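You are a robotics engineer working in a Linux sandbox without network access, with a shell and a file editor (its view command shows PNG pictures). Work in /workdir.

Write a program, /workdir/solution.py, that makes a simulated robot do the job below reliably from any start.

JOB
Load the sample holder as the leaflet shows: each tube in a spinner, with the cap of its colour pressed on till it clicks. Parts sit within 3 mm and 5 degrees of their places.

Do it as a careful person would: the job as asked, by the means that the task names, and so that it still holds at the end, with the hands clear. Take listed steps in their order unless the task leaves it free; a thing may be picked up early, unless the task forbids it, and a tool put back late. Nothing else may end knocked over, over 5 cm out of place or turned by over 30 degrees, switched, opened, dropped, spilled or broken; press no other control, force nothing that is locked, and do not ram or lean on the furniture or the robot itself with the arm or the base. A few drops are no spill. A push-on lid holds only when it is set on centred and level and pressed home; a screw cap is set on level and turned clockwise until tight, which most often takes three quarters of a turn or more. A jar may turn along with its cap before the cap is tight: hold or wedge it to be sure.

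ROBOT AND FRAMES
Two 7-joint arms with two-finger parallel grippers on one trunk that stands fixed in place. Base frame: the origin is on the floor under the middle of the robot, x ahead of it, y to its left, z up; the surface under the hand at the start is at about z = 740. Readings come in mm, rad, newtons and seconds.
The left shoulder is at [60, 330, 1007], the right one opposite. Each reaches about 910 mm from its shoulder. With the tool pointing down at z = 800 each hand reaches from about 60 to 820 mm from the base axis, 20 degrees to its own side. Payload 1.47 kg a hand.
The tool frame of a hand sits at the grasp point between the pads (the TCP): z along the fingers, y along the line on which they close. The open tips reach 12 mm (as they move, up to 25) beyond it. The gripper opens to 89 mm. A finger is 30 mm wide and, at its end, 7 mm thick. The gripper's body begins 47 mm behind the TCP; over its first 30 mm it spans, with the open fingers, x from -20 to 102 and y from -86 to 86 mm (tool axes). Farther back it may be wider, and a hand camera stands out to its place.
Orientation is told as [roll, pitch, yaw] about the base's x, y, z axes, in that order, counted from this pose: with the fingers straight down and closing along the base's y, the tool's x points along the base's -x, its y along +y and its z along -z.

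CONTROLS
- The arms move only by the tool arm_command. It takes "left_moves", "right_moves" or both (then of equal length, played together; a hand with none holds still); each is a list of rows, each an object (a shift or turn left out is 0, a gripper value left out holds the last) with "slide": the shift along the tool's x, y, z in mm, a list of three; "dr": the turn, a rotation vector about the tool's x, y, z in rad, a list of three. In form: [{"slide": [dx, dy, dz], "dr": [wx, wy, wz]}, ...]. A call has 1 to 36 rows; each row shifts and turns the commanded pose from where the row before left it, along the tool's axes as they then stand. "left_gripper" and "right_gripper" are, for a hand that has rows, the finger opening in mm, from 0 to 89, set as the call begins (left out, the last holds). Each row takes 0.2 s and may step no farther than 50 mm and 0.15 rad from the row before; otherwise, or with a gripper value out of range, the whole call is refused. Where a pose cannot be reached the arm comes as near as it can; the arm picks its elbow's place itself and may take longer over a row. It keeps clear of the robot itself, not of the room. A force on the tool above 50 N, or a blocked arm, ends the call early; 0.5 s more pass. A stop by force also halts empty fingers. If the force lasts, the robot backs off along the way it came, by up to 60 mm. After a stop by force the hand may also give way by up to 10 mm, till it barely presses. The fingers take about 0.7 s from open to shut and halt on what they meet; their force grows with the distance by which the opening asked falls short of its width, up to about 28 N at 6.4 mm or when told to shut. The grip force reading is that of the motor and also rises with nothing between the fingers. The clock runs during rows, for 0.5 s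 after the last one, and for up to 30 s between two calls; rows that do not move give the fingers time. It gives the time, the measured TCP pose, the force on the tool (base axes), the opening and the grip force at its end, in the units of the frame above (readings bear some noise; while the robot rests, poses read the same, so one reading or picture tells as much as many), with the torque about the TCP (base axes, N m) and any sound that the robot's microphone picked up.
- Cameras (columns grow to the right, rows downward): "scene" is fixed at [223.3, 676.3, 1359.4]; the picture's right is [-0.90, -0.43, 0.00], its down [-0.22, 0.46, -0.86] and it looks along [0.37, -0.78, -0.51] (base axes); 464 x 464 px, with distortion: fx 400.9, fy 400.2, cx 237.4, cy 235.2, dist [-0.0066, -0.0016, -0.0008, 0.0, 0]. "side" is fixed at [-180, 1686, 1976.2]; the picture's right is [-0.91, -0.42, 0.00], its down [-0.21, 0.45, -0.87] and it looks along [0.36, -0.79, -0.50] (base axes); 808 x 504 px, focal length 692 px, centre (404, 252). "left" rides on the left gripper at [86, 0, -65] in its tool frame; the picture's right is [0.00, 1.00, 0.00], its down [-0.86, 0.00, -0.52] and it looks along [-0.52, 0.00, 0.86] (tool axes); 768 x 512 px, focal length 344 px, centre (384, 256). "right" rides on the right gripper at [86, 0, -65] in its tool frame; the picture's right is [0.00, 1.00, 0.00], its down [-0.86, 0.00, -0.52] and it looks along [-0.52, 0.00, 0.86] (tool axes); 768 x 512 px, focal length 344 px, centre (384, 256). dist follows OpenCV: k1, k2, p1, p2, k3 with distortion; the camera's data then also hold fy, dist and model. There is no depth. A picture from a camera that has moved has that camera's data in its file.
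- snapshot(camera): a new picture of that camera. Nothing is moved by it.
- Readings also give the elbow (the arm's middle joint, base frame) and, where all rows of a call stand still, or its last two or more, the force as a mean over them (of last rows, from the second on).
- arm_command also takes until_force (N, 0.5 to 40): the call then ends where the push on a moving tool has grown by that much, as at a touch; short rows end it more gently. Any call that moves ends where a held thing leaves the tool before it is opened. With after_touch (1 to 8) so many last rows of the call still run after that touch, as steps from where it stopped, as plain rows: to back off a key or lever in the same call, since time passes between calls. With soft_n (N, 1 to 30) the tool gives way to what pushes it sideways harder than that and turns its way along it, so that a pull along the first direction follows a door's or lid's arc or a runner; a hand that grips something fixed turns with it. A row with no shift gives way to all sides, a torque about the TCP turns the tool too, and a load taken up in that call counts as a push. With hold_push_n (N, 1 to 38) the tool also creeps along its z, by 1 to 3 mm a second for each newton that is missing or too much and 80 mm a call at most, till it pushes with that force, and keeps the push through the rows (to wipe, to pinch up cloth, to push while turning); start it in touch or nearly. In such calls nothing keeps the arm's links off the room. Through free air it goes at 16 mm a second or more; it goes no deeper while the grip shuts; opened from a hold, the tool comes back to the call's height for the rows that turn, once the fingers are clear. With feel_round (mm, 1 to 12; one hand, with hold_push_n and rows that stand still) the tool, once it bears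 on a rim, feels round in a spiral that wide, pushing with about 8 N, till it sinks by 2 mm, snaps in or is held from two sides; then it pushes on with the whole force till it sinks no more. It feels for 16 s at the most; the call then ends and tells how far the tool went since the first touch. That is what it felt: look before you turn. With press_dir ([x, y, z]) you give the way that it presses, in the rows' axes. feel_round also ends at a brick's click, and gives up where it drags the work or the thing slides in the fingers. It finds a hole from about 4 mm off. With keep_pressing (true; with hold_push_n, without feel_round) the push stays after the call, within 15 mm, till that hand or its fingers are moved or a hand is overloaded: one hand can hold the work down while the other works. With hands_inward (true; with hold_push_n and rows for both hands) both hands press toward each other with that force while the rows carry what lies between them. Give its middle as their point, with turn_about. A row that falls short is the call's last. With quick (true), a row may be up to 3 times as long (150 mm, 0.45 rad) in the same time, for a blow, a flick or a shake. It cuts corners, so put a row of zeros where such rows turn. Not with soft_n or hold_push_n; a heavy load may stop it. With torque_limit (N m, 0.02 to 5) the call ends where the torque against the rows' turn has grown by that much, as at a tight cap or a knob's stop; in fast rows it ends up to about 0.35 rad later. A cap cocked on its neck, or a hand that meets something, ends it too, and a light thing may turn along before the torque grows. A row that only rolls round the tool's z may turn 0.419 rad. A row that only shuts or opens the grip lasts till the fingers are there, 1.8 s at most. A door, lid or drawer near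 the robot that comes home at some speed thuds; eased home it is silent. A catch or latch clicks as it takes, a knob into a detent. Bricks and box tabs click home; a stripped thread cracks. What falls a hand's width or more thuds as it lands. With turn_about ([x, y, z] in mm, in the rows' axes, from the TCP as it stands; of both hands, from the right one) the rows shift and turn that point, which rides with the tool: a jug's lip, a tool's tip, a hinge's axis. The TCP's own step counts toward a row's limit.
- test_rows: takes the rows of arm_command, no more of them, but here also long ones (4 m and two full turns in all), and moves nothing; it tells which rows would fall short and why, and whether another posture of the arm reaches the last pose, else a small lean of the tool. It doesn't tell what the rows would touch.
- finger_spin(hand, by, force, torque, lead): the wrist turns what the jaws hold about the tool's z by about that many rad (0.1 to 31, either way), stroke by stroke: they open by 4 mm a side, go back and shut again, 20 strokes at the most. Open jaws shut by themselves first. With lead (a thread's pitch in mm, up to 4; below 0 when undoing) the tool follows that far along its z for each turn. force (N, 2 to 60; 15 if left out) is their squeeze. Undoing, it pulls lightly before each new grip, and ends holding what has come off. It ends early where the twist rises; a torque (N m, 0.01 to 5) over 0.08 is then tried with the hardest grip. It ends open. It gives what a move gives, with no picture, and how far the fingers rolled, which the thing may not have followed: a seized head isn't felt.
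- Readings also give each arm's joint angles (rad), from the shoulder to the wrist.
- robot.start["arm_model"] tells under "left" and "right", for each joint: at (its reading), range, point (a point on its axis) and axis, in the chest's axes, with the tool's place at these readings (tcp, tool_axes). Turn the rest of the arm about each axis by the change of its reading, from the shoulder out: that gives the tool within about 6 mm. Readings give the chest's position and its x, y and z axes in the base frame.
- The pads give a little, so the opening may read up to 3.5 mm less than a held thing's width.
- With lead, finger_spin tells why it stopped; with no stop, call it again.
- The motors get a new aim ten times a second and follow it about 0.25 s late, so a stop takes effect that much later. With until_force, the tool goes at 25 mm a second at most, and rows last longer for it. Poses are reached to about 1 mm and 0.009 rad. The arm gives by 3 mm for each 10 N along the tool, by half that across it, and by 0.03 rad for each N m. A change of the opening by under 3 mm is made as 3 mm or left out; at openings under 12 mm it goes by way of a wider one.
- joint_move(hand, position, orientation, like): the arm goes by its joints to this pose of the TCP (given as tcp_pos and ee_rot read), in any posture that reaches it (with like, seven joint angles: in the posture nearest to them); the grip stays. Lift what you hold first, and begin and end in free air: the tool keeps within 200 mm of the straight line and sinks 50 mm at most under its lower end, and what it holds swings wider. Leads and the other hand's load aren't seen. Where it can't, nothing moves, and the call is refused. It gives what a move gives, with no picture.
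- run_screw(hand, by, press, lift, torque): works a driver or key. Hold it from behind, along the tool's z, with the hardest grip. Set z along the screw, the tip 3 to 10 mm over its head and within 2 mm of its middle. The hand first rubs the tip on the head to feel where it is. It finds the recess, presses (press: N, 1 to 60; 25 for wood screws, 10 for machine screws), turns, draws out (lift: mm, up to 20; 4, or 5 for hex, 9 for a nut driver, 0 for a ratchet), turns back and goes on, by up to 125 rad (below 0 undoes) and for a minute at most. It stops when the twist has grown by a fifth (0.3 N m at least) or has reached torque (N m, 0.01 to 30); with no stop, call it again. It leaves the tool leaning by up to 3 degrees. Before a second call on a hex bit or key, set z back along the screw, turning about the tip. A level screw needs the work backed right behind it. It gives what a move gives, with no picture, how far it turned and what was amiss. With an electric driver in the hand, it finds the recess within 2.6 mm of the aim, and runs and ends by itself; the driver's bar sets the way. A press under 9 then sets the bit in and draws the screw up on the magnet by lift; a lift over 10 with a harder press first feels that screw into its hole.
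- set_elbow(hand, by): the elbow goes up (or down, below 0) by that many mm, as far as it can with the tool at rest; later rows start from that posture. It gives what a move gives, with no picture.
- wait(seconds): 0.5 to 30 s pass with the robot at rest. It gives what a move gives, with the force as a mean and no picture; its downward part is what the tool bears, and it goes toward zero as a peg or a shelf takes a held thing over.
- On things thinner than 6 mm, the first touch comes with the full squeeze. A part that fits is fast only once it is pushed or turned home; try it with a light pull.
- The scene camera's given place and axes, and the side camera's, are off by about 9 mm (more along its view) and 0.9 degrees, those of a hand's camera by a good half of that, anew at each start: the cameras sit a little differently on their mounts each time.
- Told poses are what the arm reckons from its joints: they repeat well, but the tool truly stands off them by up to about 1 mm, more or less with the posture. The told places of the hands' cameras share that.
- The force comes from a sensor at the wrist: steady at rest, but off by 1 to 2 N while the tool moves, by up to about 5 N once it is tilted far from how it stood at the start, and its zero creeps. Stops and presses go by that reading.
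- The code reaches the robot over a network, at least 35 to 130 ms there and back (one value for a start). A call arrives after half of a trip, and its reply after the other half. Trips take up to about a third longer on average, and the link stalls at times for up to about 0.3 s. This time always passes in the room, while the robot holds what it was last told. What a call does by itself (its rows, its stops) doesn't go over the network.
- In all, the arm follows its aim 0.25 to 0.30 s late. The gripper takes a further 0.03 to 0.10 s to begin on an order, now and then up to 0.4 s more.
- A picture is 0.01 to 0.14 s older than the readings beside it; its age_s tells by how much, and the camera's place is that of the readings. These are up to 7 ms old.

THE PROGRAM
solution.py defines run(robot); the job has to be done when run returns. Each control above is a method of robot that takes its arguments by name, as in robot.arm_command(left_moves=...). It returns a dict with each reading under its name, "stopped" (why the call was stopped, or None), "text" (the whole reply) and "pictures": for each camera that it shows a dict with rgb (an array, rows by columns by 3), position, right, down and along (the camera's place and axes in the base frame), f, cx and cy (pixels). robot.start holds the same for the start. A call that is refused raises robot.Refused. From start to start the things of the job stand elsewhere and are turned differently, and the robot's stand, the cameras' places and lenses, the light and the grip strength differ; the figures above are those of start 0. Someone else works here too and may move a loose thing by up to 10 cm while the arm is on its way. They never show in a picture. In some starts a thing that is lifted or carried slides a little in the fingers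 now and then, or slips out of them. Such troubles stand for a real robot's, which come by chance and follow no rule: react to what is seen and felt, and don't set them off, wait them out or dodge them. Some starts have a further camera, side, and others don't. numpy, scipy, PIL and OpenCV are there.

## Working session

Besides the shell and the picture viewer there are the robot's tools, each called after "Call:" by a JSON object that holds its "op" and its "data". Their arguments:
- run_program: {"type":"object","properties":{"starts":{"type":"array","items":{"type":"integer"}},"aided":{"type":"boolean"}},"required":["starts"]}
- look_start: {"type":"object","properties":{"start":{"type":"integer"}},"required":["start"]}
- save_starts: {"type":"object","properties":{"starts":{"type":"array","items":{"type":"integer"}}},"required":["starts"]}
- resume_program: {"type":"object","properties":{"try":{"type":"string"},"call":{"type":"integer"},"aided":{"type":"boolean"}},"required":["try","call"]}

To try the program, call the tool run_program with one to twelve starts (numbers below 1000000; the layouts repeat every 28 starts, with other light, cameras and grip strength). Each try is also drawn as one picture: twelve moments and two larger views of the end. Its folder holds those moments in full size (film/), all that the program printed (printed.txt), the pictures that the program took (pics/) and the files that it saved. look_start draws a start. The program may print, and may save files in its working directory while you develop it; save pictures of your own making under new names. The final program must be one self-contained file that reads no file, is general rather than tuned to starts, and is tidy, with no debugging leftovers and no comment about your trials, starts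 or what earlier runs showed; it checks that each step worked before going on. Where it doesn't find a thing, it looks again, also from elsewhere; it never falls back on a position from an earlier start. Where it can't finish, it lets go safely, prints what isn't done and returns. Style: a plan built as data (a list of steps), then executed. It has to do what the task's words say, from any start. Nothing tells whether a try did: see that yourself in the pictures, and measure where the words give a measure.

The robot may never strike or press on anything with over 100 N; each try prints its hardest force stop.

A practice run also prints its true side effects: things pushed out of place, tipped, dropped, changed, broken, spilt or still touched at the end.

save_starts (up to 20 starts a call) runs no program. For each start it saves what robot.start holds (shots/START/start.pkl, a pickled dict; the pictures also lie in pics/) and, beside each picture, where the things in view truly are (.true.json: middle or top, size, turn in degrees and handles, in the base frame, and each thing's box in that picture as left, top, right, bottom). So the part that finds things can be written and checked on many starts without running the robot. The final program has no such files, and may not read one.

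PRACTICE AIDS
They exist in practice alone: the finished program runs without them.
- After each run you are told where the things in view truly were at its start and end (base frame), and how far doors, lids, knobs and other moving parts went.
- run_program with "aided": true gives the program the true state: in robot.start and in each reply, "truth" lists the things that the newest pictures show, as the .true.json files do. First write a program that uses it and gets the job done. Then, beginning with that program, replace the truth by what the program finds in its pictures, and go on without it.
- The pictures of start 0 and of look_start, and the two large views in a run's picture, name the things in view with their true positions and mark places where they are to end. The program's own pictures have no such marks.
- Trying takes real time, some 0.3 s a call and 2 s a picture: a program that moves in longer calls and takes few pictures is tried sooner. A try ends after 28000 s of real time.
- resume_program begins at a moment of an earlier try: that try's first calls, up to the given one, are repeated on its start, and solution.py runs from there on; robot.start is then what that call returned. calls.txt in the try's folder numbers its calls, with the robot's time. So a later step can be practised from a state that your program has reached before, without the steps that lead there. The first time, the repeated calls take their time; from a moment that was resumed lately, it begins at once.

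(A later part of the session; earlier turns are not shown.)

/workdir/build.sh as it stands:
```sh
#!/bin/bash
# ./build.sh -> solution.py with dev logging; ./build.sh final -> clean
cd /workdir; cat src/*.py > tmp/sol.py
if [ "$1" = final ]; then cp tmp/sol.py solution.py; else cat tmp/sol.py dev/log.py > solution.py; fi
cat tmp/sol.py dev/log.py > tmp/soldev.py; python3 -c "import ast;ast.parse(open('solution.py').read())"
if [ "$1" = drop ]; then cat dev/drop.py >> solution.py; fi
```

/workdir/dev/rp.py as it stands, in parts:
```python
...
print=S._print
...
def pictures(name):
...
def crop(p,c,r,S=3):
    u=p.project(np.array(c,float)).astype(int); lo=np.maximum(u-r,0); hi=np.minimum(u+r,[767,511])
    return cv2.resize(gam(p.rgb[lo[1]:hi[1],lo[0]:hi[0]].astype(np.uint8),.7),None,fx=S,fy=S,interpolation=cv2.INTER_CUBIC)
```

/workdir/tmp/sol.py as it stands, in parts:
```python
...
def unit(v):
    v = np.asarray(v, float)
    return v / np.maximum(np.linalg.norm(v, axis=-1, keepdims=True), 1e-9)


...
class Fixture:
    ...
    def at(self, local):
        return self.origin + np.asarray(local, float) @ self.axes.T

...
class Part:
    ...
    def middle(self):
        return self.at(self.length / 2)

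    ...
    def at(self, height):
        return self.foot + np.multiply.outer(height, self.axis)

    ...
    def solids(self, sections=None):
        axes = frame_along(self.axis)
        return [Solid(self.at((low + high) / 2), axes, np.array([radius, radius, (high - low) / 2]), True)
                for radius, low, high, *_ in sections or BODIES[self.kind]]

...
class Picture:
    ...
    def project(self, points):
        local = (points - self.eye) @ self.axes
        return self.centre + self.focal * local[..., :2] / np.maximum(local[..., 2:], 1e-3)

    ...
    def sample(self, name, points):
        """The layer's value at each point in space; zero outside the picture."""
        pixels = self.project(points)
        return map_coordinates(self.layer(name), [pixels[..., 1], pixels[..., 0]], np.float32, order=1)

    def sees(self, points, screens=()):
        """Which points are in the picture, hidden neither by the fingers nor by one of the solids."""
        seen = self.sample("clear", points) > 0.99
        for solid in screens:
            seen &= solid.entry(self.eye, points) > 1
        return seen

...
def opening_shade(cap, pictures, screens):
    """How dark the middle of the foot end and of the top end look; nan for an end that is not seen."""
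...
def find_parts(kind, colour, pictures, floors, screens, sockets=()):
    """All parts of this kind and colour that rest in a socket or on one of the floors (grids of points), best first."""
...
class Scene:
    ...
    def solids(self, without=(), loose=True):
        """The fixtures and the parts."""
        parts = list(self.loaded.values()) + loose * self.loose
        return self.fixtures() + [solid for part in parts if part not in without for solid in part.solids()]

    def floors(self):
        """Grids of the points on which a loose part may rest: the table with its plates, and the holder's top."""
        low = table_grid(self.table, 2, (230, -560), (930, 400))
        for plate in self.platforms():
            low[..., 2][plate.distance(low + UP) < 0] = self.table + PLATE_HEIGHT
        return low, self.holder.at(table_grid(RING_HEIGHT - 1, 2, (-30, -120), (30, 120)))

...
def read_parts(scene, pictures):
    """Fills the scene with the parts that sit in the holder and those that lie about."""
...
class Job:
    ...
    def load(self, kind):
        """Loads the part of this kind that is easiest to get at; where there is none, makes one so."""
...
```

```bash
cd /workdir && cat dev/odd.py dev/u9.py dev/dry.py dev/mkscene.py dev/rp.py; python3 dev/odd.py runs/020_*; tail -30 runs/020_start58/log.txt; ls runs/020_start58
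```

```text
"anomalies in runs: odd.py dirs"
import sys,re,pickle,numpy as np
for d in sys.argv[1:]:
    L=open(d+'/log.txt').read().splitlines(); o=[]; part=''; n=0; cost=''
    for l in L:
        w=l.split()
        if len(w)<2: continue
        c=w[0]
        if w[1]=='TAKE':
            part=' '.join(w[2:4]) if w[2]!='spinner' else 'spinner'; n=0; cost=float(re.search(r' [lr] ([\d.]+) w',l)[1])
            if cost>5: o.append(f'{c} {part} cost {cost}')
        elif w[1]=='STAGE': o.append(f'{c} stage')
        elif w[1]=='PRINT' and 'done: the' not in l: o.append(l.strip()[:110])
        elif w[1]=='REFUSED': o.append(f'{c} refused')
        elif w[1]=='!' and not re.search('snap|it sank',l): o.append(l.strip()[:110])
        elif w[1]=='search': o.append(f'{c} S{w[4]}')
        elif w[1]=='feel' and w[2] in('13','12','14') and w[4]=='True' and 'foot' in l and part!='spinner' and float(w[7])>6: o.append(f'{c} {part} rim')
        elif w[1]=='feel' and w[3] in('24N','32N'): o.append(f'{c} {part} {w[3]}')
        elif w[1]=='feel' and 'pos' in l and w[4]=='True': o.append(f'{c} {part} touch')
        elif w[1] in('held','grip','settle','seated'):
            v=[np.array(x.split(),float) for x in re.findall(r'\[([^\]]*)\]',l)]; m=re.search(r' m([\d.]+)',l)
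            if not v: o.append(l.strip()); continue
            if (m and float(m[1])<.45) or np.abs(v[0]).max()>(1 if w[1]=='held' else 2.5) or (len(v)>1 and np.abs(v[1]).max()>2.2): o.append(f'{part}: '+' '.join(w))
    print(d[5:],'; '.join(o))
"final survey re-read offline: u9.py run..."
from rp import *
for name in sys.argv[1:]:
    P,sc=pictures(name); last=list(P.values())[-16:]
    read_parts(sc,last)
    T={}
    for p in last:
        for t in p.truth or []: T[t['name'],tuple(t['centre'])]=t
    S._TR[:]=list(T.values())
    print(name,[f'{k[0][0]}{k[1]}:{np.linalg.norm(p.middle - sc.home(*k).middle):.1f}/t{p.tilt:.0f}' for k,p in sc.loaded.items()],[str(p) for p in sc.loose])
    print([S._true(p) for k,p in sc.loaded.items() if k[0]=='cap'])
"dry run of the plan on stored scenes: dry.py seed layouts...  (seed>0: someone moves the part that is being taken once)"
from lib import *
import sol,copy
from t8 import show
from multiprocessing import Pool
class Rob: pass
def one(a):
    seed,n=a; rng=np.random.default_rng(seed*100+n)
    rob=Rob(); rob.start=pickle.load(open(f'/workdir/shots/{n}/start.pkl','rb')); out=[]
    class Dry(Job):
        def survey(s):
            if not s.scene: s.scene=pickle.load(open(f'/workdir/tmp/scene{n}.pkl','rb')); s.when=rng.integers(12) if seed else -1; s.k=0
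            s.scene_holds=s.untouched=True
        def park(s,but=None): pass
        def is_parked(s): return True
        def grab(s,part,carry):
            sc=s.scene; s.k+=1
            if s.k-1==s.when and part.kind!='tube':
                sc.loose.remove(part)
                for _ in range(200):
                    q=part.moved(rng.uniform(50,100)*level_frame(rng.uniform(0,7))[:,0]); q=q.moved((740+(0 if q.tilt<20 else q.radius if q.tilt<160 else q.length)-q.foot[2])*UP)
                    sp=carried_spheres(q)
                    if clearances(sp[None,:,:3],sp[:,3],sc.solids()).min()>8 and q.foot[1]>-420: break
                sc.loose.append(q); out.append(f'MOVED {q} {q.middle[:2].round()}'); raise Setback('moved')
            s.planner.tried.append(carry.pick); sc.loose.remove(part); s.untouched=False
        def stage(s,part,carry):
            s.grab(part,carry); out.append(f'stage {part} {part.middle[:2].round()} t{part.tilt:.0f} {show(carry)} to {carry.result.middle[:2].round()}')
            r=carry.result; ax=UP if r.tilt<30 else -UP if r.tilt>150 else unit(r.axis*[1,1,0])
            mid=np.append(r.middle[:2],740+(r.length/2 if abs(ax[2])>.5 else r.radius))
            s.scene.loose.append(replace(r,foot=mid-r.length/2*ax,axis=ax))
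        def insert(s,part,slot,carry):
            s.grab(part,carry)
            if carry.cost>4: out.append(f'load {part} {part.middle[:2].round()} {show(carry)}')
            s.scene.loaded[part.kind,slot]=s.scene.home(part.kind,slot)
            if part.kind=='cap': s.pressed.add(slot)
    sol.Job=Dry; sol.print=lambda *a: out.append(a[0][:70]) if 'moved' not in a[0] else None
    t=time.time(); sol.run(rob)
    return f'== {n} seed {seed} {time.time()-t:.0f}s {out[-1][:40]}'+''.join('\n   '+o for o in out[:-1][:9])
if __name__=='__main__':
  with Pool(2) as p:
    for r in p.imap(one,[(int(s),int(a)) for s in sys.argv[1].split(',') for a in sys.argv[2:]]): print(r,flush=True)
"tmp/scene{layout}.pkl from the first survey of runs"
from rp import *
import sol
for name in sys.argv[1:]:
    P,sc=pictures(name); read_parts(sc,list(P.values())[:16]); n=int(name.split('start')[1])%28
    F=lambda f: f and sol.Fixture(f.origin,f.axes)
    out=sol.Scene(sc.table,F(sc.holder),F(sc.leaflet),F(sc.board),F(sc.rack),sc.wall,sc.order,[sol.Part(p.kind,p.colour,p.foot,p.axis) for p in sc.loose])
    pickle.dump(out,open(f'/workdir/tmp/scene{n}.pkl','wb')); print(n,len(out.loose),sc.wall,sc.holder.origin,sc.leaflet.origin)
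"replay a recorded run: from rp import *; rec=load('013_start1'); pic(rec,46)"
import sys,glob,pickle; sys.path.insert(0,'/workdir/tmp'); sys.path.insert(0,'/workdir/dev')
import soldev as S
from soldev import *
from lib import overlay,grid,gam
print=S._print
class End(BaseException): pass
class Replay:
    class Refused(Exception): pass
    def __init__(s,name,upto=10**9):
        s.start,s.log=pickle.load(open(f'/workdir/runs/{name}/rec.pkl','rb')); s.i=0; s.upto=upto
    def __getattr__(s,name):
        def f(**a):
            if s.i>=min(len(s.log),s.upto): raise End()
            n,b,r=s.log[s.i]; s.i+=1
            if n!=name: print('DIVERGED',s.i,n,name); raise End()
            if isinstance(r,str): raise s.Refused(r)
            r=dict(r); r['pictures']={k:dict(v,rgb=cv2.imdecode(v['rgb'],1)) for k,v in r['pictures'].items()}
            return r
        return f
def pictures(name):
    "all pictures of a run, calibrated: {call: Picture}, with .truth; and the scene of the first survey"
    import os
    f=f'/workdir/runs/{name}/pics.pkl'
    start,log=pickle.load(open(f'/workdir/runs/{name}/rec.pkl','rb')); last=start; P={}
    for i,(n,a,r) in enumerate(log,1):
        if isinstance(r,str): continue
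        if n!='snapshot': last=r; continue
        h=a['camera']; v=r['pictures'][h]
        p=Picture(dict(v,rgb=cv2.imdecode(v['rgb'],1)),h,np.array(last[h+'_tcp_pos']),Rotation.from_euler('xyz',last[h+'_ee_rot']).as_matrix()@TOOL_DOWN,last[h+'_finger_gap'])
        p.truth=r.get('truth'); P[i]=p
    first=list(P.values())[:2*len(VIEWS)]
    m,H=calibrate(first,740); H.origin[2]=740
    for h in HANDS:
        g=colour_gains([p for p in first if p.hand==h])
        for p in P.values():
            if p.hand==h:p.correct(m[h],g)
    sc=Scene(740.,H,find_leaflet(first,740),find_plate(first,740,BOARD_HALF),find_plate(first,740,RACK_HALF),find_wall(first,740) or -480,('red','yellow','blue','green'))
    return P,sc
def crop(p,c,r,S=3):
    u=p.project(np.array(c,float)).astype(int); lo=np.maximum(u-r,0); hi=np.minimum(u+r,[767,511])
    return cv2.resize(gam(p.rgb[lo[1]:hi[1],lo[0]:hi[0]].astype(np.uint8),.7),None,fx=S,fy=S,interpolation=cv2.INTER_CUBIC)
020_start57 120 PRINT DROP spinner [ 769. -314.  821.]; 122 PRINT load spinner 4 of 4: the spinner slipped out of the fingers; 162 stage; 198 S-0.0; 269 PRINT DROP red tube [641. 131. 849.]; 270    ! arm_command thud None; 271 PRINT load tube 3 of 4: the red tube slipped out of the fingers; blue tube: 349 held [-0.51 -0.08 -1.35] dt0.6 t0.6 m0.86 err [-0.5 0.4 -0.4] tt 0; 405 PRINT DROP yellow cap [ 602. -260.  841.]; 406    ! arm_command thud None; 407 PRINT load cap 2 of 4: the yellow cap slipped out of the fingers; 461 blue cap rim; green cap: 486 held [0.07 0.09 0.05] dt0.0 t0.6 m0.43 err [-0.9 0.1 0.4] tt 1; 501 stage; yellow cap: 507 settle [ 4.72 -1.32 -0. ] m0.13 err [-40.1 6. 1.3] tt 180; 507 PRINT load cap 4 of 4: the yellow cap is no longer where it was; 547 stage; 605 stage; 661 stage; 717 stage; 774 stage; 830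 stage
020_start58 spinner: 50 held [ 0.29 -0.1 1.81] dt0.2 t0.2 m0.78 err [0.4 0.8 0.2] tt 0; 68 PRINT DROP spinner [530. -95. 810.]; 70 PRINT load spinner 2 of 4: the spinner slipped out of the fingers; 158 stage; 213 PRINT DROP yellow tube [619. 139. 872.]; 215 PRINT load tube 1 of 4: the yellow tube slipped out of the fingers; 334 PRINT load tube 4 of 4: no tube that the hands can reach is in view; 374 PRINT load tube 4 of 4: no tube that the hands can reach is in view; 412 PRINT load tube 4 of 4: no tube that the hands can reach is in view; 450 PRINT load tube 4 of 4: no tube that the hands can reach is in view; 488 PRINT load tube 4 of 4: no tube that the hands can reach is in view; 526 PRINT load tube 4 of 4: no tube that the hands can reach is in view; 564 PRINT load tube 4 of 4: no tube that the hands can reach is in view; 602 PRINT load tube 4 of 4: no tube that the hands can reach is in view; 640 PRINT not done: load tube 4 of 4; load cap 1 of 4; load cap 2 of 4; load cap 3 of 4; load cap 4 of 4
020_start60 spinner: 46 grip [ 2.22 0.29 -0.28] t0.1 m0.70 err [2.6 1.2 0. ] tt 0; 48 PRINT DROP spinner [558. -65. 824.]; 50 PRINT load spinner 1 of 4: the spinner slipped out of the fingers; spinner: 95 settle [-0.31 -0.61 -0.08] m0.90 err [-3.2 -0.9 0.8] tt 0; spinner: 99 grip [ 0.04 -0.27 0. ] t0.0 m0.00 err [-3.1 -1.2 -0.2] tt 0; spinner: 103 held [ 1.13 -0.33 -1.58] dt0.4 t0.4 m0.73 err [-1.9 0. -1.4] tt 0; spinner: 125 held [-1.22 0.67 -1.91] dt1.0 t1.7 m0.85 err [ 0.2 -0.2 -1.4] tt 1; 159 stage; 159 spinner cost 10.0; spinner: 166 settle [-1.61 -1.87 -0.08] m0.81 err [-4.1 -1.3 1.1] tt 90; spinner: 170 grip [-0.68 -0.78 -0.12] t90.7 m0.60 err [-4.8 -2.1 1. ] tt 90; 217 stage; spinner: 222 settle [ 1.36 2.71 -0.29] m0.93 err [-0.3 1. 1.4] tt 90; spinner: 226 grip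 [ 1.59 2.14 -0.35] t89.4 m0.43 err [1.3 3.1 1.1] tt 90; green tube: 295 grip [ 1.07 -0.33 -0.05] t0.4 m0.92 err [-0.2 -2.3 -0. ] tt 0; green tube: 299 held [ 1.06 -0.64 -2.77] dt0.5 t0.2 m0.78 err [-1.6 -0.3 -2.7] tt 0; 323 PRINT DROP red tube [641. 269. 862.]; 325 PRINT load tube 3 of 4: the red tube slipped out of the fingers; blue tube: 402 held [-0.16 -0.15 -0.1 ] dt0.0 t0.2 m0.68 err [-2.7 -1.2 0.6] tt 0; 429 PRINT DROP green cap [484.  -5. 839.]; 430    ! arm_command thud None; 431 PRINT load cap 1 of 4: the green cap slipped out of the fingers; blue cap: 509 grip [ 0.05 -1.75 -0.05] t0.0 m0.69 err [ 0.5 -3.5 0.2] tt 0; blue cap: 513 held [ 0.02 -0.07 -0.06] dt0.0 t0.8 m0.64 err [-3.4 -1.9 0.5] tt 0; 516 blue cap rim; red cap: 531 settle [-0.5 -0.84 -0.04] m0.95 err [-2.7 -0.6 1.3] tt 0; red cap: 535 grip [-1.5 0.32 -0.02] t0.0 m0.62 err [-4.2 -1.2 0.3] tt 1; red cap: 539 held [ 0.84 0.54 -0.27] dt0.0 t0.9 m0.71 err [-3.1 -2.8 0.8] tt 1; 542 red cap rim; 556 yellow cap cost 5.6
020_start62 spinner: 51 held [-0.13 0.19 -0.16] dt0.1 t0.2 m0.34 err [ 0.3 -1.5 0.3] tt 1; 57 S0.1; spinner: 102 held [-0.06 0.84 -1.41] dt0.9 t0.9 m0.80 err [-0.2 0.9 0.7] tt 0; 106 S-0.9; spinner: 126 held [ 0.01 0.11 -0.27] dt0.0 t0.3 m0.88 err [-0.9 2.3 0.6] tt 0; 172 PRINT DROP green tube [541. 220. 822.]; 174 PRINT load tube 2 of 4: the green tube slipped out of the fingers; 264 green tube cost 5.7; green tube: 271 settle [-0.1 -0.39 0.07] m0.75 err [-0.6 0.7 -3.1] tt 94; green tube: 275 grip [0.45 0.49 0.09] t93.6 m0.78 err [-0.1 1.2 -3. ] tt 94; green tube: 282 held [-2.09 -1.23 0.1 ] dt1.4 t2.3 m0.88 err [ 1. 0.2 -1. ] tt 2; 333    ! joint_move thud stopped (left hand): the held thing left the tool; the commanded pose is now the meas; 333 PRINT load cap 2 of 4: the blue cap slipped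 out of the fingers; red cap: 381 grip [-0.25 -0.32 0.03] t0.0 m0.67 err [-2.4 1.1 -0.2] tt 0; 383 PRINT DROP red cap [ 738. -248.  844.]; 384    ! arm_command thud None; 385 PRINT load cap 2 of 4: the red cap slipped out of the fingers; 424 yellow cap cost 6.2; yellow cap: 434 grip [ 0.09 -1.53 -0.03] t0.0 m0.82 err [ 0.8 -2.4 -0.5] tt 0; yellow cap: 438 held [ 0.03 -0.03 -0.12] dt0.0 t0.7 m0.73 err [ 0.7 -3.2 0.8] tt 4; 441 yellow cap rim; 447 yellow cap rim; 453 yellow cap rim; 459 yellow cap rim; 464 yellow cap rim; 479 stage; 519 blue cap rim; 531 stage; 590 stage; 646 stage; 702 stage; 729 PRINT load cap 4 of 4: the fingers shut to 0 mm, not on the red cap; red cap: 784 held [-0.1 -0.2 -1.84] dt0.0 t0.2 m0.76 err [ 0.4 0.3 -0.9] tt 0
020_start77 37 stage; 55 stage; 55 red cap cost 5.7; 68 PRINT DROP red cap [ 614. -214.  845.]; 69    ! arm_command thud None; 70 PRINT bring out what the spinners would hem in: the red cap slipped out of the fingers; 109 stage; 168 stage; 224 stage; red cap: 242 settle [ 1.47 -2.9 0.01] m0.98 err [-0.5 -0.8 0.5] tt 0; 329 PRINT DROP spinner [554.  -8. 817.]; 331 PRINT load spinner 4 of 4: the spinner slipped out of the fingers; 370 stage; 454 PRINT DROP green tube [557. 110. 833.]; 455    ! arm_command thud None; 456 PRINT load tube 2 of 4: the green tube slipped out of the fingers; 545 green tube cost 5.3; green tube: 551 settle [0.34 0.45 0.06] m0.75 err [ 0.1 0.1 -3.4] tt 94; green tube: 555 grip [-0.18 0.63 0.1 ] t92.9 m0.80 err [-0.1 0.7 -3.3] tt 94; green tube: 562 held [-1.96 0.5 0.26] dt2.3 t3.4 m0.71 err [ 0.4 -1.2 -0.3] tt 3; blue cap: 669 held [-0.12 -0.07 1.01] dt0.0 t0.4 m0.56 err [ 0.6 -0.5 0.9] tt 1
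 301   feel 77 5.0N False foot z 5.1 F [ 0.3 -0.4  0.1] gap 9.9
 302   feel 10 4.0N True foot z 0.1 F [ 0.5 -0.6  0.6] gap 9.9
 308   seated [ 0.07 -0.31 -0.45] t0.7 err [-0.2 -0.8 -0.4] tt 0
 308 TAKE blue tube [693. 281. 841.] t0 l 0.3 w10 y-30 p-15 -> y-60 p-15
 312   settle [ 0.42 -0.66  0.  ] m0.91 err [ 0.2 -0.5  0.1] tt 0
 314   feel 59 4.0N False pos [690.  281.3 934.7] F [ 0.3 -0.2  0.4] gap 17.7
 316   grip [-0.13 -0.6   0.01] t0.2 m0.94 err [ 0.1 -1.2  0.1] tt 0
 320   held [-0.56 -0.27 -0.02] dt0.3 t0.4 m0.76 err [ 0.  -0.7  0.6] tt 1
 320   aim 2 [-0.17 -0.82  0.01]
 324   feel 13 4.0N False foot z 82.0 F [ 0.2 -0.5 -0.2] gap 9.9
 325   feel 77 5.0N False foot z 5.4 F [ 0.3 -0.3  0.1] gap 9.9
 326   feel 10 4.0N True foot z 0.2 F [ 0.5 -0.4  0.6] gap 9.9
 334   seated [-0.22 -0.21  0.27] t0.6 err [-0.3  0.3  0.3] tt 0
 334 PRINT load tube 4 of 4: no tube that the hands can reach is in view
 374 SURVEY loaded s0:0.8 t0:0.5 s1:1.3 s2:0.7 t2:0.7 s3:0.8 t3:0.9 loose ['yt539,154t90', 'rc561,81', 'yc737,-28', 'bc498,-271', 'gc666,-249']
 374 PRINT load tube 4 of 4: no tube that the hands can reach is in view
 412 SURVEY loaded s0:0.9 t0:0.5 s1:1.3 s2:0.9 t2:0.9 s3:0.8 t3:1.0 loose ['yt539,154t90', 'rc561,81', 'yc737,-28', 'bc498,-271', 'gc666,-249']
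 412 PRINT load tube 4 of 4: no tube that the hands can reach is in view
 450 SURVEY loaded s0:0.9 t0:0.8 s1:1.4 s2:0.7 t2:0.8 s3:0.9 t3:1.0 loose ['yt540,154t90', 'rc561,81', 'yc737,-29', 'bc498,-271', 'gc666,-249']
 450 PRINT load tube 4 of 4: no tube that the hands can reach is in view
 488 SURVEY loaded s0:0.9 t0:0.6 s1:1.3 s2:0.8 t2:0.8 s3:0.8 t3:0.8 loose ['yt539,154t90', 'rc561,81', 'yc737,-28', 'bc498,-271', 'gc666,-249']
 488 PRINT load tube 4 of 4: no tube that the hands can reach is in view
 526 SURVEY loaded s0:1.0 t0:0.7 s1:1.2 s2:0.9 t2:1.2 s3:0.9 t3:1.1 loose ['yt539,154t90', 'rc561,81', 'yc737,-28', 'bc498,-271', 'gc666,-248']
 526 PRINT load tube 4 of 4: no tube that the hands can reach is in view
 564 SURVEY loaded s0:0.9 t0:0.6 s1:1.3 s2:0.6 t2:0.6 s3:0.7 t3:0.9 loose ['yt539,154t90', 'rc561,81', 'yc737,-28', 'bc497,-271', 'gc666,-248']
 564 PRINT load tube 4 of 4: no tube that the hands can reach is in view
 602 SURVEY loaded s0:0.9 t0:0.6 s1:1.2 s2:0.9 t2:0.9 s3:0.9 t3:1.0 loose ['yt540,154t90', 'rc561,81', 'yc737,-28', 'bc498,-271', 'gc666,-249']
 602 PRINT load tube 4 of 4: no tube that the hands can reach is in view
 640 SURVEY loaded s0:0.9 t0:0.8 s1:1.3 s2:0.9 t2:1.2 s3:0.9 t3:1.1 loose ['yt539,154t90', 'rc561,82', 'yc737,-28', 'bc498,-271', 'gc666,-248']
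 640 PRINT not done: load tube 4 of 4; load cap 1 of 4; load cap 2 of 4; load cap 3 of 4; load cap 4 of 4
calls.txt
film
film.png
log.txt
pics
printed.txt
rec.pkl
solution.py
```

```bash
cd /workdir && ./build.sh && cat > dev/v1.py <<'E'
from rp import *
name='020_start58'
P,sc=pictures(name); last=list(P.values())[-16:]
read_parts(sc,last)
pickle.dump(sc,open('/workdir/tmp/sc58.pkl','wb'))
t=[p for p in sc.loose if p.kind=='tube'][0]
print(t.foot,t.at(178),t.axis,sc.rack.origin,sc.rack.axes[:,1],sc.board.origin,sc.holder.origin)
ims=[cv2.resize(crop(p,t.middle,150,2),(500,500)) for p in (last[8],last[9],last[11])]
cv2.imwrite('/workdir/tmp/a.png',np.hstack(ims)[...,::-1])
E
cd dev && python3 v1.py; cat ../runs/020_start57/log.txt | sed -n '/^ 48[0-9] /,$p' | cut -c1-170
```

```text
[452.67 134.42 745.9 ] [626.14 174.34 746.31] [0.97 0.22 0.  ] [615.45 273.47 740.  ] [-1.   -0.09  0.  ] [ 632.63 -224.94  740.  ] [644.86  40.47 740.  ]
 480   feel 61 4.0N False pos [ 617.6 -214.7  782.6] F [ 0.1 -0.6  0.3] gap 22.9
 482   grip [-0.29  0.25 -0.01] t0.0 m0.79 err [ 0.3  0.5 -0.2] tt 1
 486   held [0.07 0.09 0.05] dt0.0 t0.6 m0.43 err [-0.9  0.1  0.4] tt 1
 486   aim 3 [1.01 0.09 0.  ]
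 492   feel 14 4.0N False foot z 2.2 F [ 0.1 -0.3  0.9] gap 14.7
 493    ! arm_command snap stopped in row 14 (right hand): the force on the tool changed by as much as was asked; the commanded pose now lies on the row's line, as far al
 493   feel 32 16N True foot z 0.7 F [-0.1 -0.6  1.5] gap 14.7
 501   seated [0.1  0.88 1.2 ] t0.3 err [-0.1  2.1  0.2] tt 0
 501 STAGE to [445. -75. 750.] t110
 501 TAKE yellow cap [ 632. -291.  748.] t180 r 3.2 w15 y90 p-15 -> y105 p55
 507   settle [ 4.72 -1.32 -0.  ] m0.13 err [-40.1   6.    1.3] tt 180
 507 PRINT load cap 4 of 4: the yellow cap is no longer where it was
 547 SURVEY loaded s0:1.1 t0:0.9 c0:1.7 s1:1.4 t1:1.1 s2:1.3 t2:1.0 c2:1.8 s3:1.1 t3:1.4 c3:1.2 loose ['yc724,-302t180']
 547 STAGE to [445. -75. 752.] t110
 547 TAKE yellow cap [ 724. -302.  748.] t180 r 3.9 w15 y-135 p55 -> y-75 p-15
 552   settle [-0.04 -0.14  0.02] m0.96 err [0.1 1.6 1.4] tt 180
 554   feel 60 4.0N False pos [ 716.8 -309.7  768.7] F [-0.6 -0.4  0.4] gap 22.5
 556   grip [ 0.93  1.06 -0.02] t179.6 m0.74 err [ 2.1  1.7 -0.7] tt 178
 562   feel 44 4.0N False foot z -148.5 F [ 0.1 -0.4  0.5] gap 14.7
 563   feel 15 4.0N False foot z -164.5 F [ 0.2 -0.4  0.5] gap 14.7
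 605 SURVEY loaded s0:1.0 t0:1.2 c0:1.5 s1:1.7 t1:1.3 s2:1.4 t2:1.2 c2:1.8 s3:1.2 t3:1.7 c3:1.1 loose ['yc445,-70t90']
 605 STAGE to [445.  30. 750.] t20
 605 TAKE yellow cap [445. -70. 748.] t90 r 2.0 w15 y-77 p-15 -> y-47 p55
 610   settle [ 0.    1.11 -0.01] m0.99 err [0.1 2.2 1.3] tt 90
 612   feel 61 4.0N False pos [442.8 -57.6 768.8] F [ 0.1 -0.6  0.7] gap 22.9
 614   grip [ 0.75 -0.77  0.02] t89.5 m0.66 err [ 0.8  0.4 -0.7] tt 90
 618   feel 44 4.0N False foot z -160.9 F [-0.9 -0.4  0.3] gap 14.5
 619   feel 15 4.0N False foot z -175.2 F [-0.9 -0.5  0.4] gap 14.5
 622   settle [ 1.75 -0.63  0.02] m0.94 err [-0.4  2.1  0.5] tt 180
 661 SURVEY loaded s0:0.7 t0:0.8 c0:1.5 s1:1.4 t1:1.1 s2:1.1 t2:1.0 c2:1.6 s3:1.0 t3:1.4 c3:1.1 loose ['yc449,26t180']
 661 STAGE to [445. -75. 752.] t110
 661 TAKE yellow cap [449.  26. 748.] t180 r 3.6 w15 y-45 p55 -> y-75 p-15
 666   settle [-0.03  1.61  0.01] m0.97 err [-0.4  2.1  1.2] tt 180
 668   feel 60 4.0N False pos [456.5  20.2 768.4] F [-1.1 -0.5  0.5] gap 23.1
 670   grip [-0.8   1.75 -0.01] t179.3 m0.83 err [-1.2  1.8  0.2] tt 179
 674   feel 44 4.0N False foot z -148.9 F [ 0.  -0.4  0.7] gap 14.7
 675   feel 15 4.0N False foot z -162.7 F [ 0.2 -0.3  0.2] gap 14.7
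 717 SURVEY loaded s0:0.8 t0:0.7 c0:1.4 s1:1.6 t1:1.4 s2:1.6 t2:1.2 c2:1.6 s3:1.2 t3:1.4 c3:1.1 loose ['yc445,-70t90']
 717 STAGE to [445.  30. 750.] t20
 717 TAKE yellow cap [445. -70. 748.] t90 r 3.7 w15 y104 p55 -> y164 p-15
 723   settle [-0.28  0.13  0.  ] m0.97 err [0.1 0.7 1.3] tt 90
 725   feel 60 4.0N False pos [441.6 -57.3 768.2] F [ 0.6 -0.2  0.4] gap 22.5
 727   grip [ 0.04 -0.53 -0.01] t89.5 m0.67 err [0.2 0.2 0.3] tt 89
 731   feel 45 4.0N False foot z -161.2 F [-0.4 -0.4  0.5] gap 14.7
 732   feel 15 4.0N False foot z -175.7 F [-0.7 -0.6  3. ] gap 14.7
 735   settle [0.91 0.83 0.02] m0.98 err [-1.2  2.1  0.5] tt 180
 774 SURVEY loaded s0:1.0 t0:1.0 c0:1.5 s1:1.7 t1:1.2 s2:1.4 t2:1.2 c2:1.7 s3:1.4 t3:1.5 c3:1.4 loose ['yc449,29t180']
 774 STAGE to [415. 120. 752.] t110
 774 TAKE yellow cap [449.  29. 748.] t180 l 3.6 w15 y30 p55 -> y75 p-15
 779   settle [-0.01  0.21  0.01] m0.99 err [0.1 0.9 1.4] tt 180
 781   feel 60 4.0N False pos [457.6  34.6 769. ] F [-0.1 -0.3  0.5] gap 22.9
 783   grip [-0.15  0.57 -0.  ] t179.9 m0.93 err [-0.1 -0.5  0.4] tt 180
 787   feel 46 4.0N False foot z -149.4 F [-0.1  0.3  0.8] gap 14.7
 788   feel 15 4.0N False foot z -163.8 F [-0.1  0.3  0.8] gap 14.7
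 830 SURVEY loaded s0:1.3 t0:1.2 c0:1.7 s1:1.7 t1:1.3 s2:1.6 t2:1.3 c2:1.8 s3:1.4 t3:1.6 c3:1.1 loose ['yc410,112t89']
 830 STAGE to [445. -75. 750.] t19
 830 TAKE yellow cap [410. 112. 749.] t89 r 2.5 w15 y-105 p-15 -> y-30 p55
 835   settle [ 0.5   1.39 -0.  ] m0.99 err [0.  1.1 1.5] tt 89
 837   feel 60 4.0N False pos [412.1 123.6 770. ] F [ 0.1 -0.2  0.5] gap 22.9
 839   grip [-1.14 -1.32  0.03] t89.2 m0.62 err [-0.1 -0.2 -0.4] tt 88
 843   feel 44 4.0N False foot z -160.0 F [-1.   0.   0.4] gap 14.7
 844   feel 15 4.0N False foot z -175.3 F [-0.9  0.   0.2] gap 14.7
 847   settle [ 2.28 -0.42  0.01] m0.96 err [-0.8  1.5  0.5] tt 0
 847 TAKE yellow cap [448. -77. 748.] t0 l 1.0 w15 y135 p-15 -> y0 p-15
 853   settle [-0.13 -1.14  0.01] m0.99 err [-0.9  0.3  0.5] tt 0
 855   feel 61 4.0N False pos [449.9 -79.1 769.3] F [-0.3 -0.1  0.7] gap 23.1
 857   grip [ 0.51 -0.24  0.03] t0.0 m0.74 err [-0.4  0.1 -0.4] tt 0
 862   held [-0.11 -0.03 -0.17] dt0.0 t0.4 m0.74 err [-0.6 -0.6 -0.2] tt 0
 862   aim 1 [-0.34 -1.51 -0.  ]
 864   feel 13 4.0N False foot z 1.9 F [-0.2 -0.2  0.7] gap 14.7
 865    ! arm_command snap stopped in row 15 (left hand): the force on the tool changed by as much as was asked; the commanded pose now lies on the row's line, as far alo
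 865   feel 32 16N True foot z 0.3 F [-0.4 -0.1  2.6] gap 14.7
 873   seated [-0.57 -1.18  0.79] t0.0 err [-1.   0.  -0.2] tt 0
 912 SURVEY loaded s0:0.8 t0:0.7 c0:1.6 s1:1.2 t1:1.2 c1:1.0 s2:1.3 t2:1.0 c2:1.8 s3:1.4 t3:1.4 c3:1.2 loose []
 912 PRINT done: the holder is loaded
```

View /workdir/tmp/a.png

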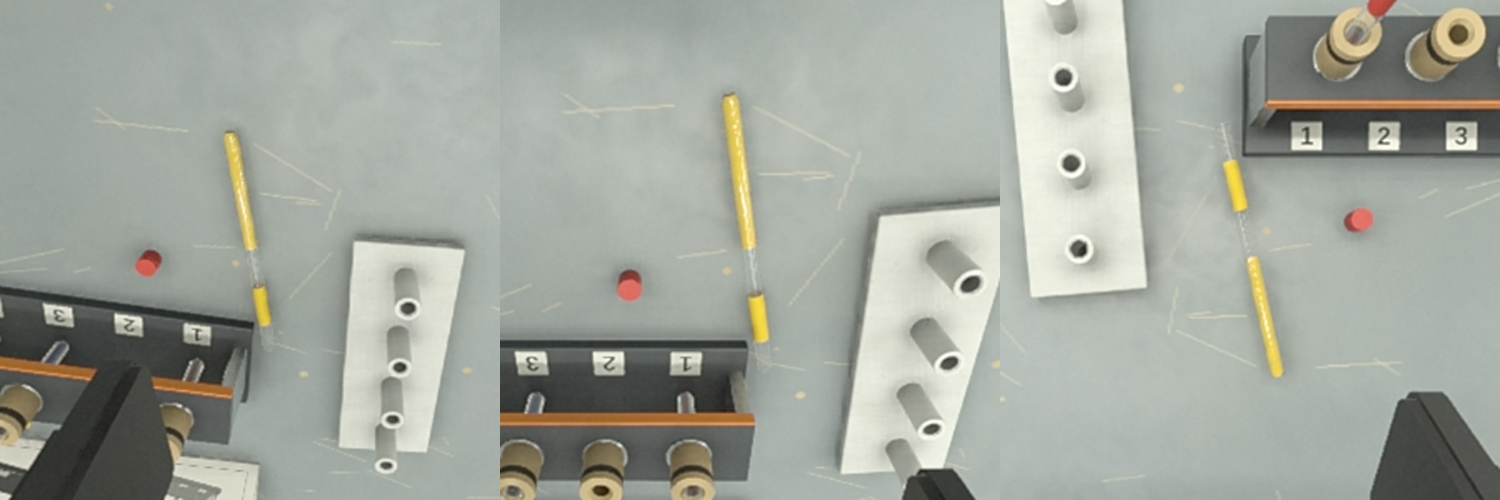

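```bash
cd /workdir/dev && cat > v2.py <<'E'
from rp import *
name='020_start57'
P,sc=pictures(name)
ims=[]
for end in (605,717,830):
    last=[p for i,p in P.items() if i<=end][-16:]
    read_parts(sc,last)
    c=[p for p in sc.loose if p.kind=='cap'][0]
    scr=sc.solids(without=[c])
    print(end,c.middle,c.axis,opening_shade(c,last,scr))
    T=[t for p in last for t in p.truth or [] if t['name']=='yellow cap'][0]; print(T)
    row=[]
    for e,o in ((c.foot,-c.axis),(c.at(15),c.axis)):
        f=[(unit(p.eye-e)@o,p) for p in last if p.sees(e[None],scr)[0]]
        f.sort(key=lambda x:-x[0]); print([(round(a,2),round(np.linalg.norm(p.eye-e))) for a,p in f[:4]])
        for a,p in f[:3]: row.append(cv2.resize(crop(p,c.middle,14,8),(224,224)))
        for _ in range(3-len(f[:3])): row.append(np.zeros((224,224,3),np.uint8))
    ims.append(np.hstack(row))
cv2.imwrite('/workdir/tmp/a.png',np.vstack(ims)[...,::-1])
E
python3 v2.py
```

```text
605 [445.09 -69.95 748.33] [-0.22  0.98  0.01] [np.float64(0.41034165024757385), np.float64(0.49977916919275145)]
{'name': 'yellow cap', 'centre': [445.0, -71.0, 747.0], 'size': [15.0, 15.0, 15.0], 'yaw': -168.0, 'tilt': 90, 'foot_top_z': [739.0, 756.0]}
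[(np.float64(0.51), 433), (np.float64(0.35), 437), (np.float64(0.32), 417), (np.float64(0.24), 396)]
[(np.float64(0.58), 423), (np.float64(0.55), 475), (np.float64(0.48), 446), (np.float64(0.47), 470)]
717 [445.4  -70.39 748.28] [-0.24  0.97  0.  ] [np.float64(0.38532957434654236), np.float64(0.5268039228060324)]
{'name': 'yellow cap', 'centre': [445.0, -71.0, 747.0], 'size': [15.0, 15.0, 15.0], 'yaw': -167.0, 'tilt': 90, 'foot_top_z': [739.0, 756.0]}
[(np.float64(0.44), 403), (np.float64(0.4), 474), (np.float64(0.26), 417), (np.float64(0.21), 401)]
[(np.float64(0.64), 456), (np.float64(0.62), 492), (np.float64(0.55), 464), (np.float64(0.55), 485)]
830 [409.53 111.69 748.53] [0.25 0.97 0.01] [np.float64(0.23699630393321905), np.float64(0.6316308575010687)]
{'name': 'yellow cap', 'centre': [410.0, 112.0, 747.0], 'size': [15.0, 15.0, 15.0], 'yaw': 160.0, 'tilt': 89, 'foot_top_z': [738.0, 757.0]}
[(np.float64(0.62), 470), (np.float64(0.56), 537), (np.float64(0.49), 496), (np.float64(0.49), 520)]
[(np.float64(0.44), 398), (np.float64(0.42), 486), (np.float64(0.29), 412), (np.float64(0.25), 390)]
```

View /workdir/tmp/a.png

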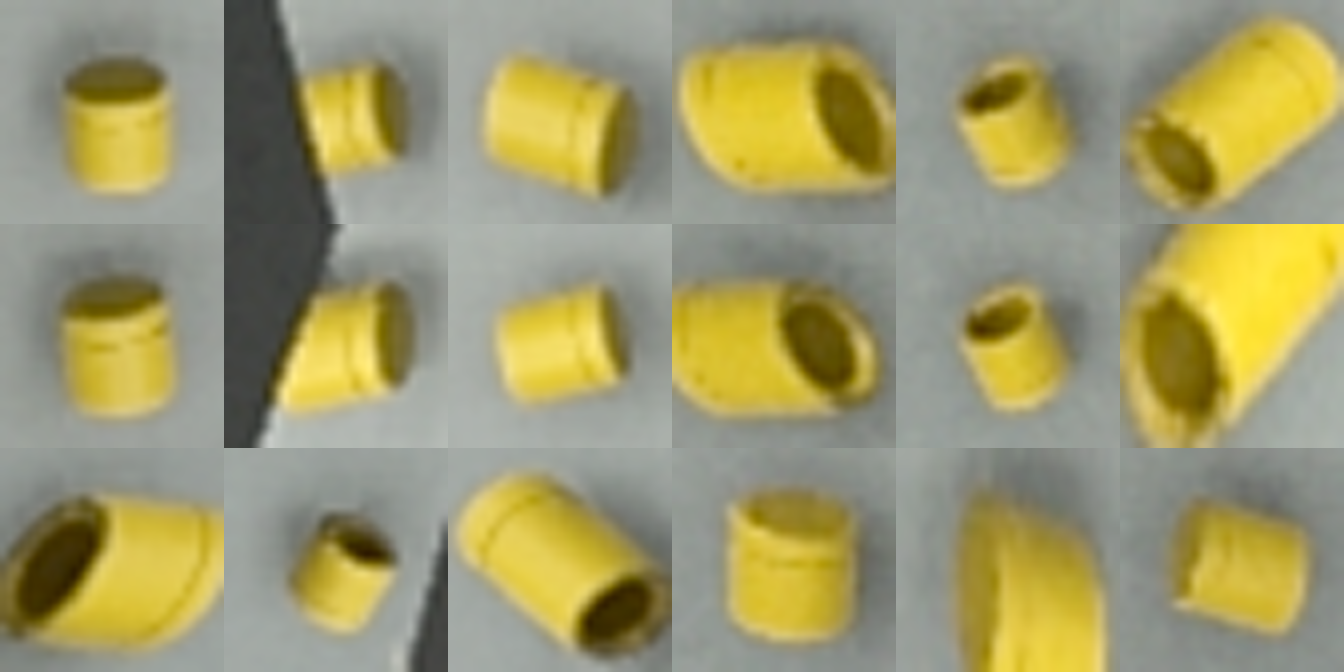

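```bash
cd /workdir && grep -H "SURVEY" runs/01[6-9]*/log.txt runs/020*/log.txt | grep -E "c[0-9]+,-?[0-9]+t(8|9)[0-9]" | awk '{print $1,$2}' | tr '\n' ';'; echo; ls runs | tr '\n' ' '; cat dev/sub.py
```

```text
runs/016_start0/log.txt: 94;runs/016_start27/log.txt: 37;runs/016_start27/log.txt: 151;runs/016_start3/log.txt: 37;runs/016_start3/log.txt: 87;runs/016_start3/log.txt: 146;runs/017_start37/log.txt: 37;runs/017_start37/log.txt: 190;runs/017_start55/log.txt: 37;runs/019_start53/log.txt: 37;runs/019_start53/log.txt: 109;runs/019_start83/log.txt: 37;runs/020_start57/log.txt: 605;runs/020_start57/log.txt: 717;runs/020_start57/log.txt: 830;runs/020_start62/log.txt: 372;runs/020_start62/log.txt: 424;runs/020_start62/log.txt: 590;runs/020_start62/log.txt: 702;runs/020_start77/log.txt: 109;runs/020_start77/log.txt: 224;
002_start1 004_start0 005_start0 006_start0 007_start0 008_start0 009_start0 010_start0 010_start14 011_start1 011_start10 011_start2 011_start20 011_start21 011_start25 011_start27 011_start3 011_start6 011_start9 012_start1 013_start1 014_start1 015_start1 015_start2 015_start4 015_start6 016_start0 016_start14 016_start27 016_start3 017_start33 017_start35 017_start36 017_start37 017_start38 017_start55 018_start39 018_start40 018_start41 018_start43 018_start44 018_start45 018_start46 018_start63 019_start47 019_start48 019_start49 019_start50 019_start51 019_start52 019_start53 019_start54 019_start83 020_start57 020_start58 020_start60 020_start62 020_start77 def sub(p,a,b):
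    p='/workdir/src/'+p if not p.startswith('/') else p
    s=open(p).read(); assert s.count(a)==1,(p,a,s.count(a)); open(p,'w').write(s.replace(a,b))
```

```bash
cd /workdir/dev && cat > v3.py <<'E'
from rp import *
cases={'016_start0':[94],'016_start27':[37,151],'016_start3':[37],'017_start37':[37,190],'017_start55':[37],'019_start53':[37,109],'019_start83':[37],'020_start57':[605,717,830],'020_start62':[372,590,702],'020_start77':[109,224]}
out=[]
for name,ends in cases.items():
    P,sc=pictures(name)
    for end in ends:
        last=[p for i,p in P.items() if i<=end][-16:]
        T={(t['name'],tuple(t['centre'])) for p in last for t in p.truth or [] if t['name'].endswith('cap') and 60<t['tilt']<120}
        done=set()
        for nm,c in sorted(T):
            if nm in done: continue
            done.add(nm); col=nm.split()[0]
            fl=sc.floors(); f=[p for p in find_parts('cap',col,last,fl,sc.solids()) if np.linalg.norm(p.middle-c)<5]
            if not f: print('nf',name,end,nm); continue
            for p in last: p.layers={}
            small=[]
            for p in last:
                u=p.project(f[0].middle).astype(int)
                q=pickle.loads(pickle.dumps(p)); lo=np.clip(u-40,0,[700,440]); 
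                if not p.sees(f[0].middle[None])[0]: continue
                q.layers={}; q.rgb=p.rgb[lo[1]:lo[1]+80,lo[0]:lo[0]+80].copy(); q.centre=p.centre-lo; q.truth=None; small.append(q)
            out.append((name,end,f[0],small,sc.solids()))
    del P
pickle.dump(out,open('/workdir/tmp/lying.pkl','wb')); print(len(out))
E
timeout 560 python3 v3.py
```

```text
18
```

```bash
cd /workdir/dev && cat > v4.py <<'E'
from rp import *
D=pickle.load(open('/workdir/tmp/lying.pkl','rb'))
def rim(cap,pictures,screens,R=6.3):
    shades=[]
    for end,outward in ((cap.foot,-cap.axis),(cap.at(cap.length),cap.axis)):
        ratios,weights=[],[]
        for picture in pictures:
            sight=unit(picture.eye-end); facing=sight@outward
            if facing>0.3 and picture.sees((end+.5*outward)[None],screens)[0]:
                across=unit(np.cross(sight,outward))
                v=picture.sample(cap.colour,end+np.outer([0,-R,R],across))
                ratios.append(v[0]/max(v[1:].mean(),1)); weights.append(facing**2/np.linalg.norm(picture.eye-end)**2)
        shades.append(np.average(ratios,weights=weights) if ratios else np.nan)
    return np.array(shades)
rows=[]
for k,(name,end,c,P,scr) in enumerate(D):
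    o=np.array(opening_shade(c,P,scr))
    print(k,name,end,c.colour,o,rim(c,P,scr,6.0),rim(c,P,scr,6.5))
    row=[]
    for e,ou in ((c.foot,-c.axis),(c.at(15),c.axis)):
        f=sorted([(unit(p.eye-e)@ou,i) for i,p in enumerate(P) if p.sees(e[None],scr)[0]])[::-1]
        p=P[f[0][1]]; u=p.project(c.middle).astype(int); im=p.rgb[max(0,u[1]-16):u[1]+16,max(0,u[0]-16):u[0]+16]
        im=cv2.resize(im,(128,128),interpolation=cv2.INTER_CUBIC); cv2.putText(im,str(k),(2,14),0,.5,(0,0,0)); row.append(im)
    rows.append(np.hstack(row+[np.zeros((128,8,3),np.uint8)]))
cv2.imwrite('/workdir/tmp/a.png',np.vstack([np.hstack(rows[i:i+6]) for i in (0,6,12)])[...,::-1])
E
python3 v4.py
```

```text
0 016_start0 94 green [0.23  nan] [0.74 1.21] [0.87 1.46]
1 016_start27 37 blue [nan 0.6] [ nan 1.03] [ nan 1.18]
2 016_start27 151 blue [0.47  nan] [1.3 nan] [1.55  nan]
3 016_start3 37 green [nan nan] [nan nan] [nan nan]
4 017_start37 37 yellow [ nan 0.53] [ nan 1.07] [ nan 1.25]
5 017_start37 190 yellow [0.32  nan] [0.96 1.46] [1.15 1.76]
6 017_start55 37 blue [ nan 0.46] [ nan 1.07] [ nan 1.24]
7 019_start53 37 red [0.17  nan] [0.73  nan] [0.79  nan]
8 019_start53 109 red [0.28 0.68] [0.89 1.32] [1.05 1.58]
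9 019_start83 37 blue [ nan 0.52] [ nan 1.08] [ nan 1.22]
10 020_start57 605 yellow [0.41 0.5 ] [1.71 1.08] [2.13 1.28]
11 020_start57 717 yellow [0.39 0.53] [1.55 1.39] [1.9  1.86]
12 020_start57 830 yellow [0.24 0.63] [1.1 1.6] [1.3  1.82]
13 020_start62 372 blue [ nan 0.43] [ nan 1.13] [ nan 1.31]
14 020_start62 590 red [0.47 0.55] [1.17 1.04] [1.34 1.2 ]
15 020_start62 702 red [0.21 0.71] [0.81 1.33] [0.97 1.6 ]
16 020_start77 109 red [ nan 0.55] [ nan 1.39] [ nan 1.64]
17 020_start77 224 red [ nan 0.47] [1.14 1.07] [1.36 1.26]
```

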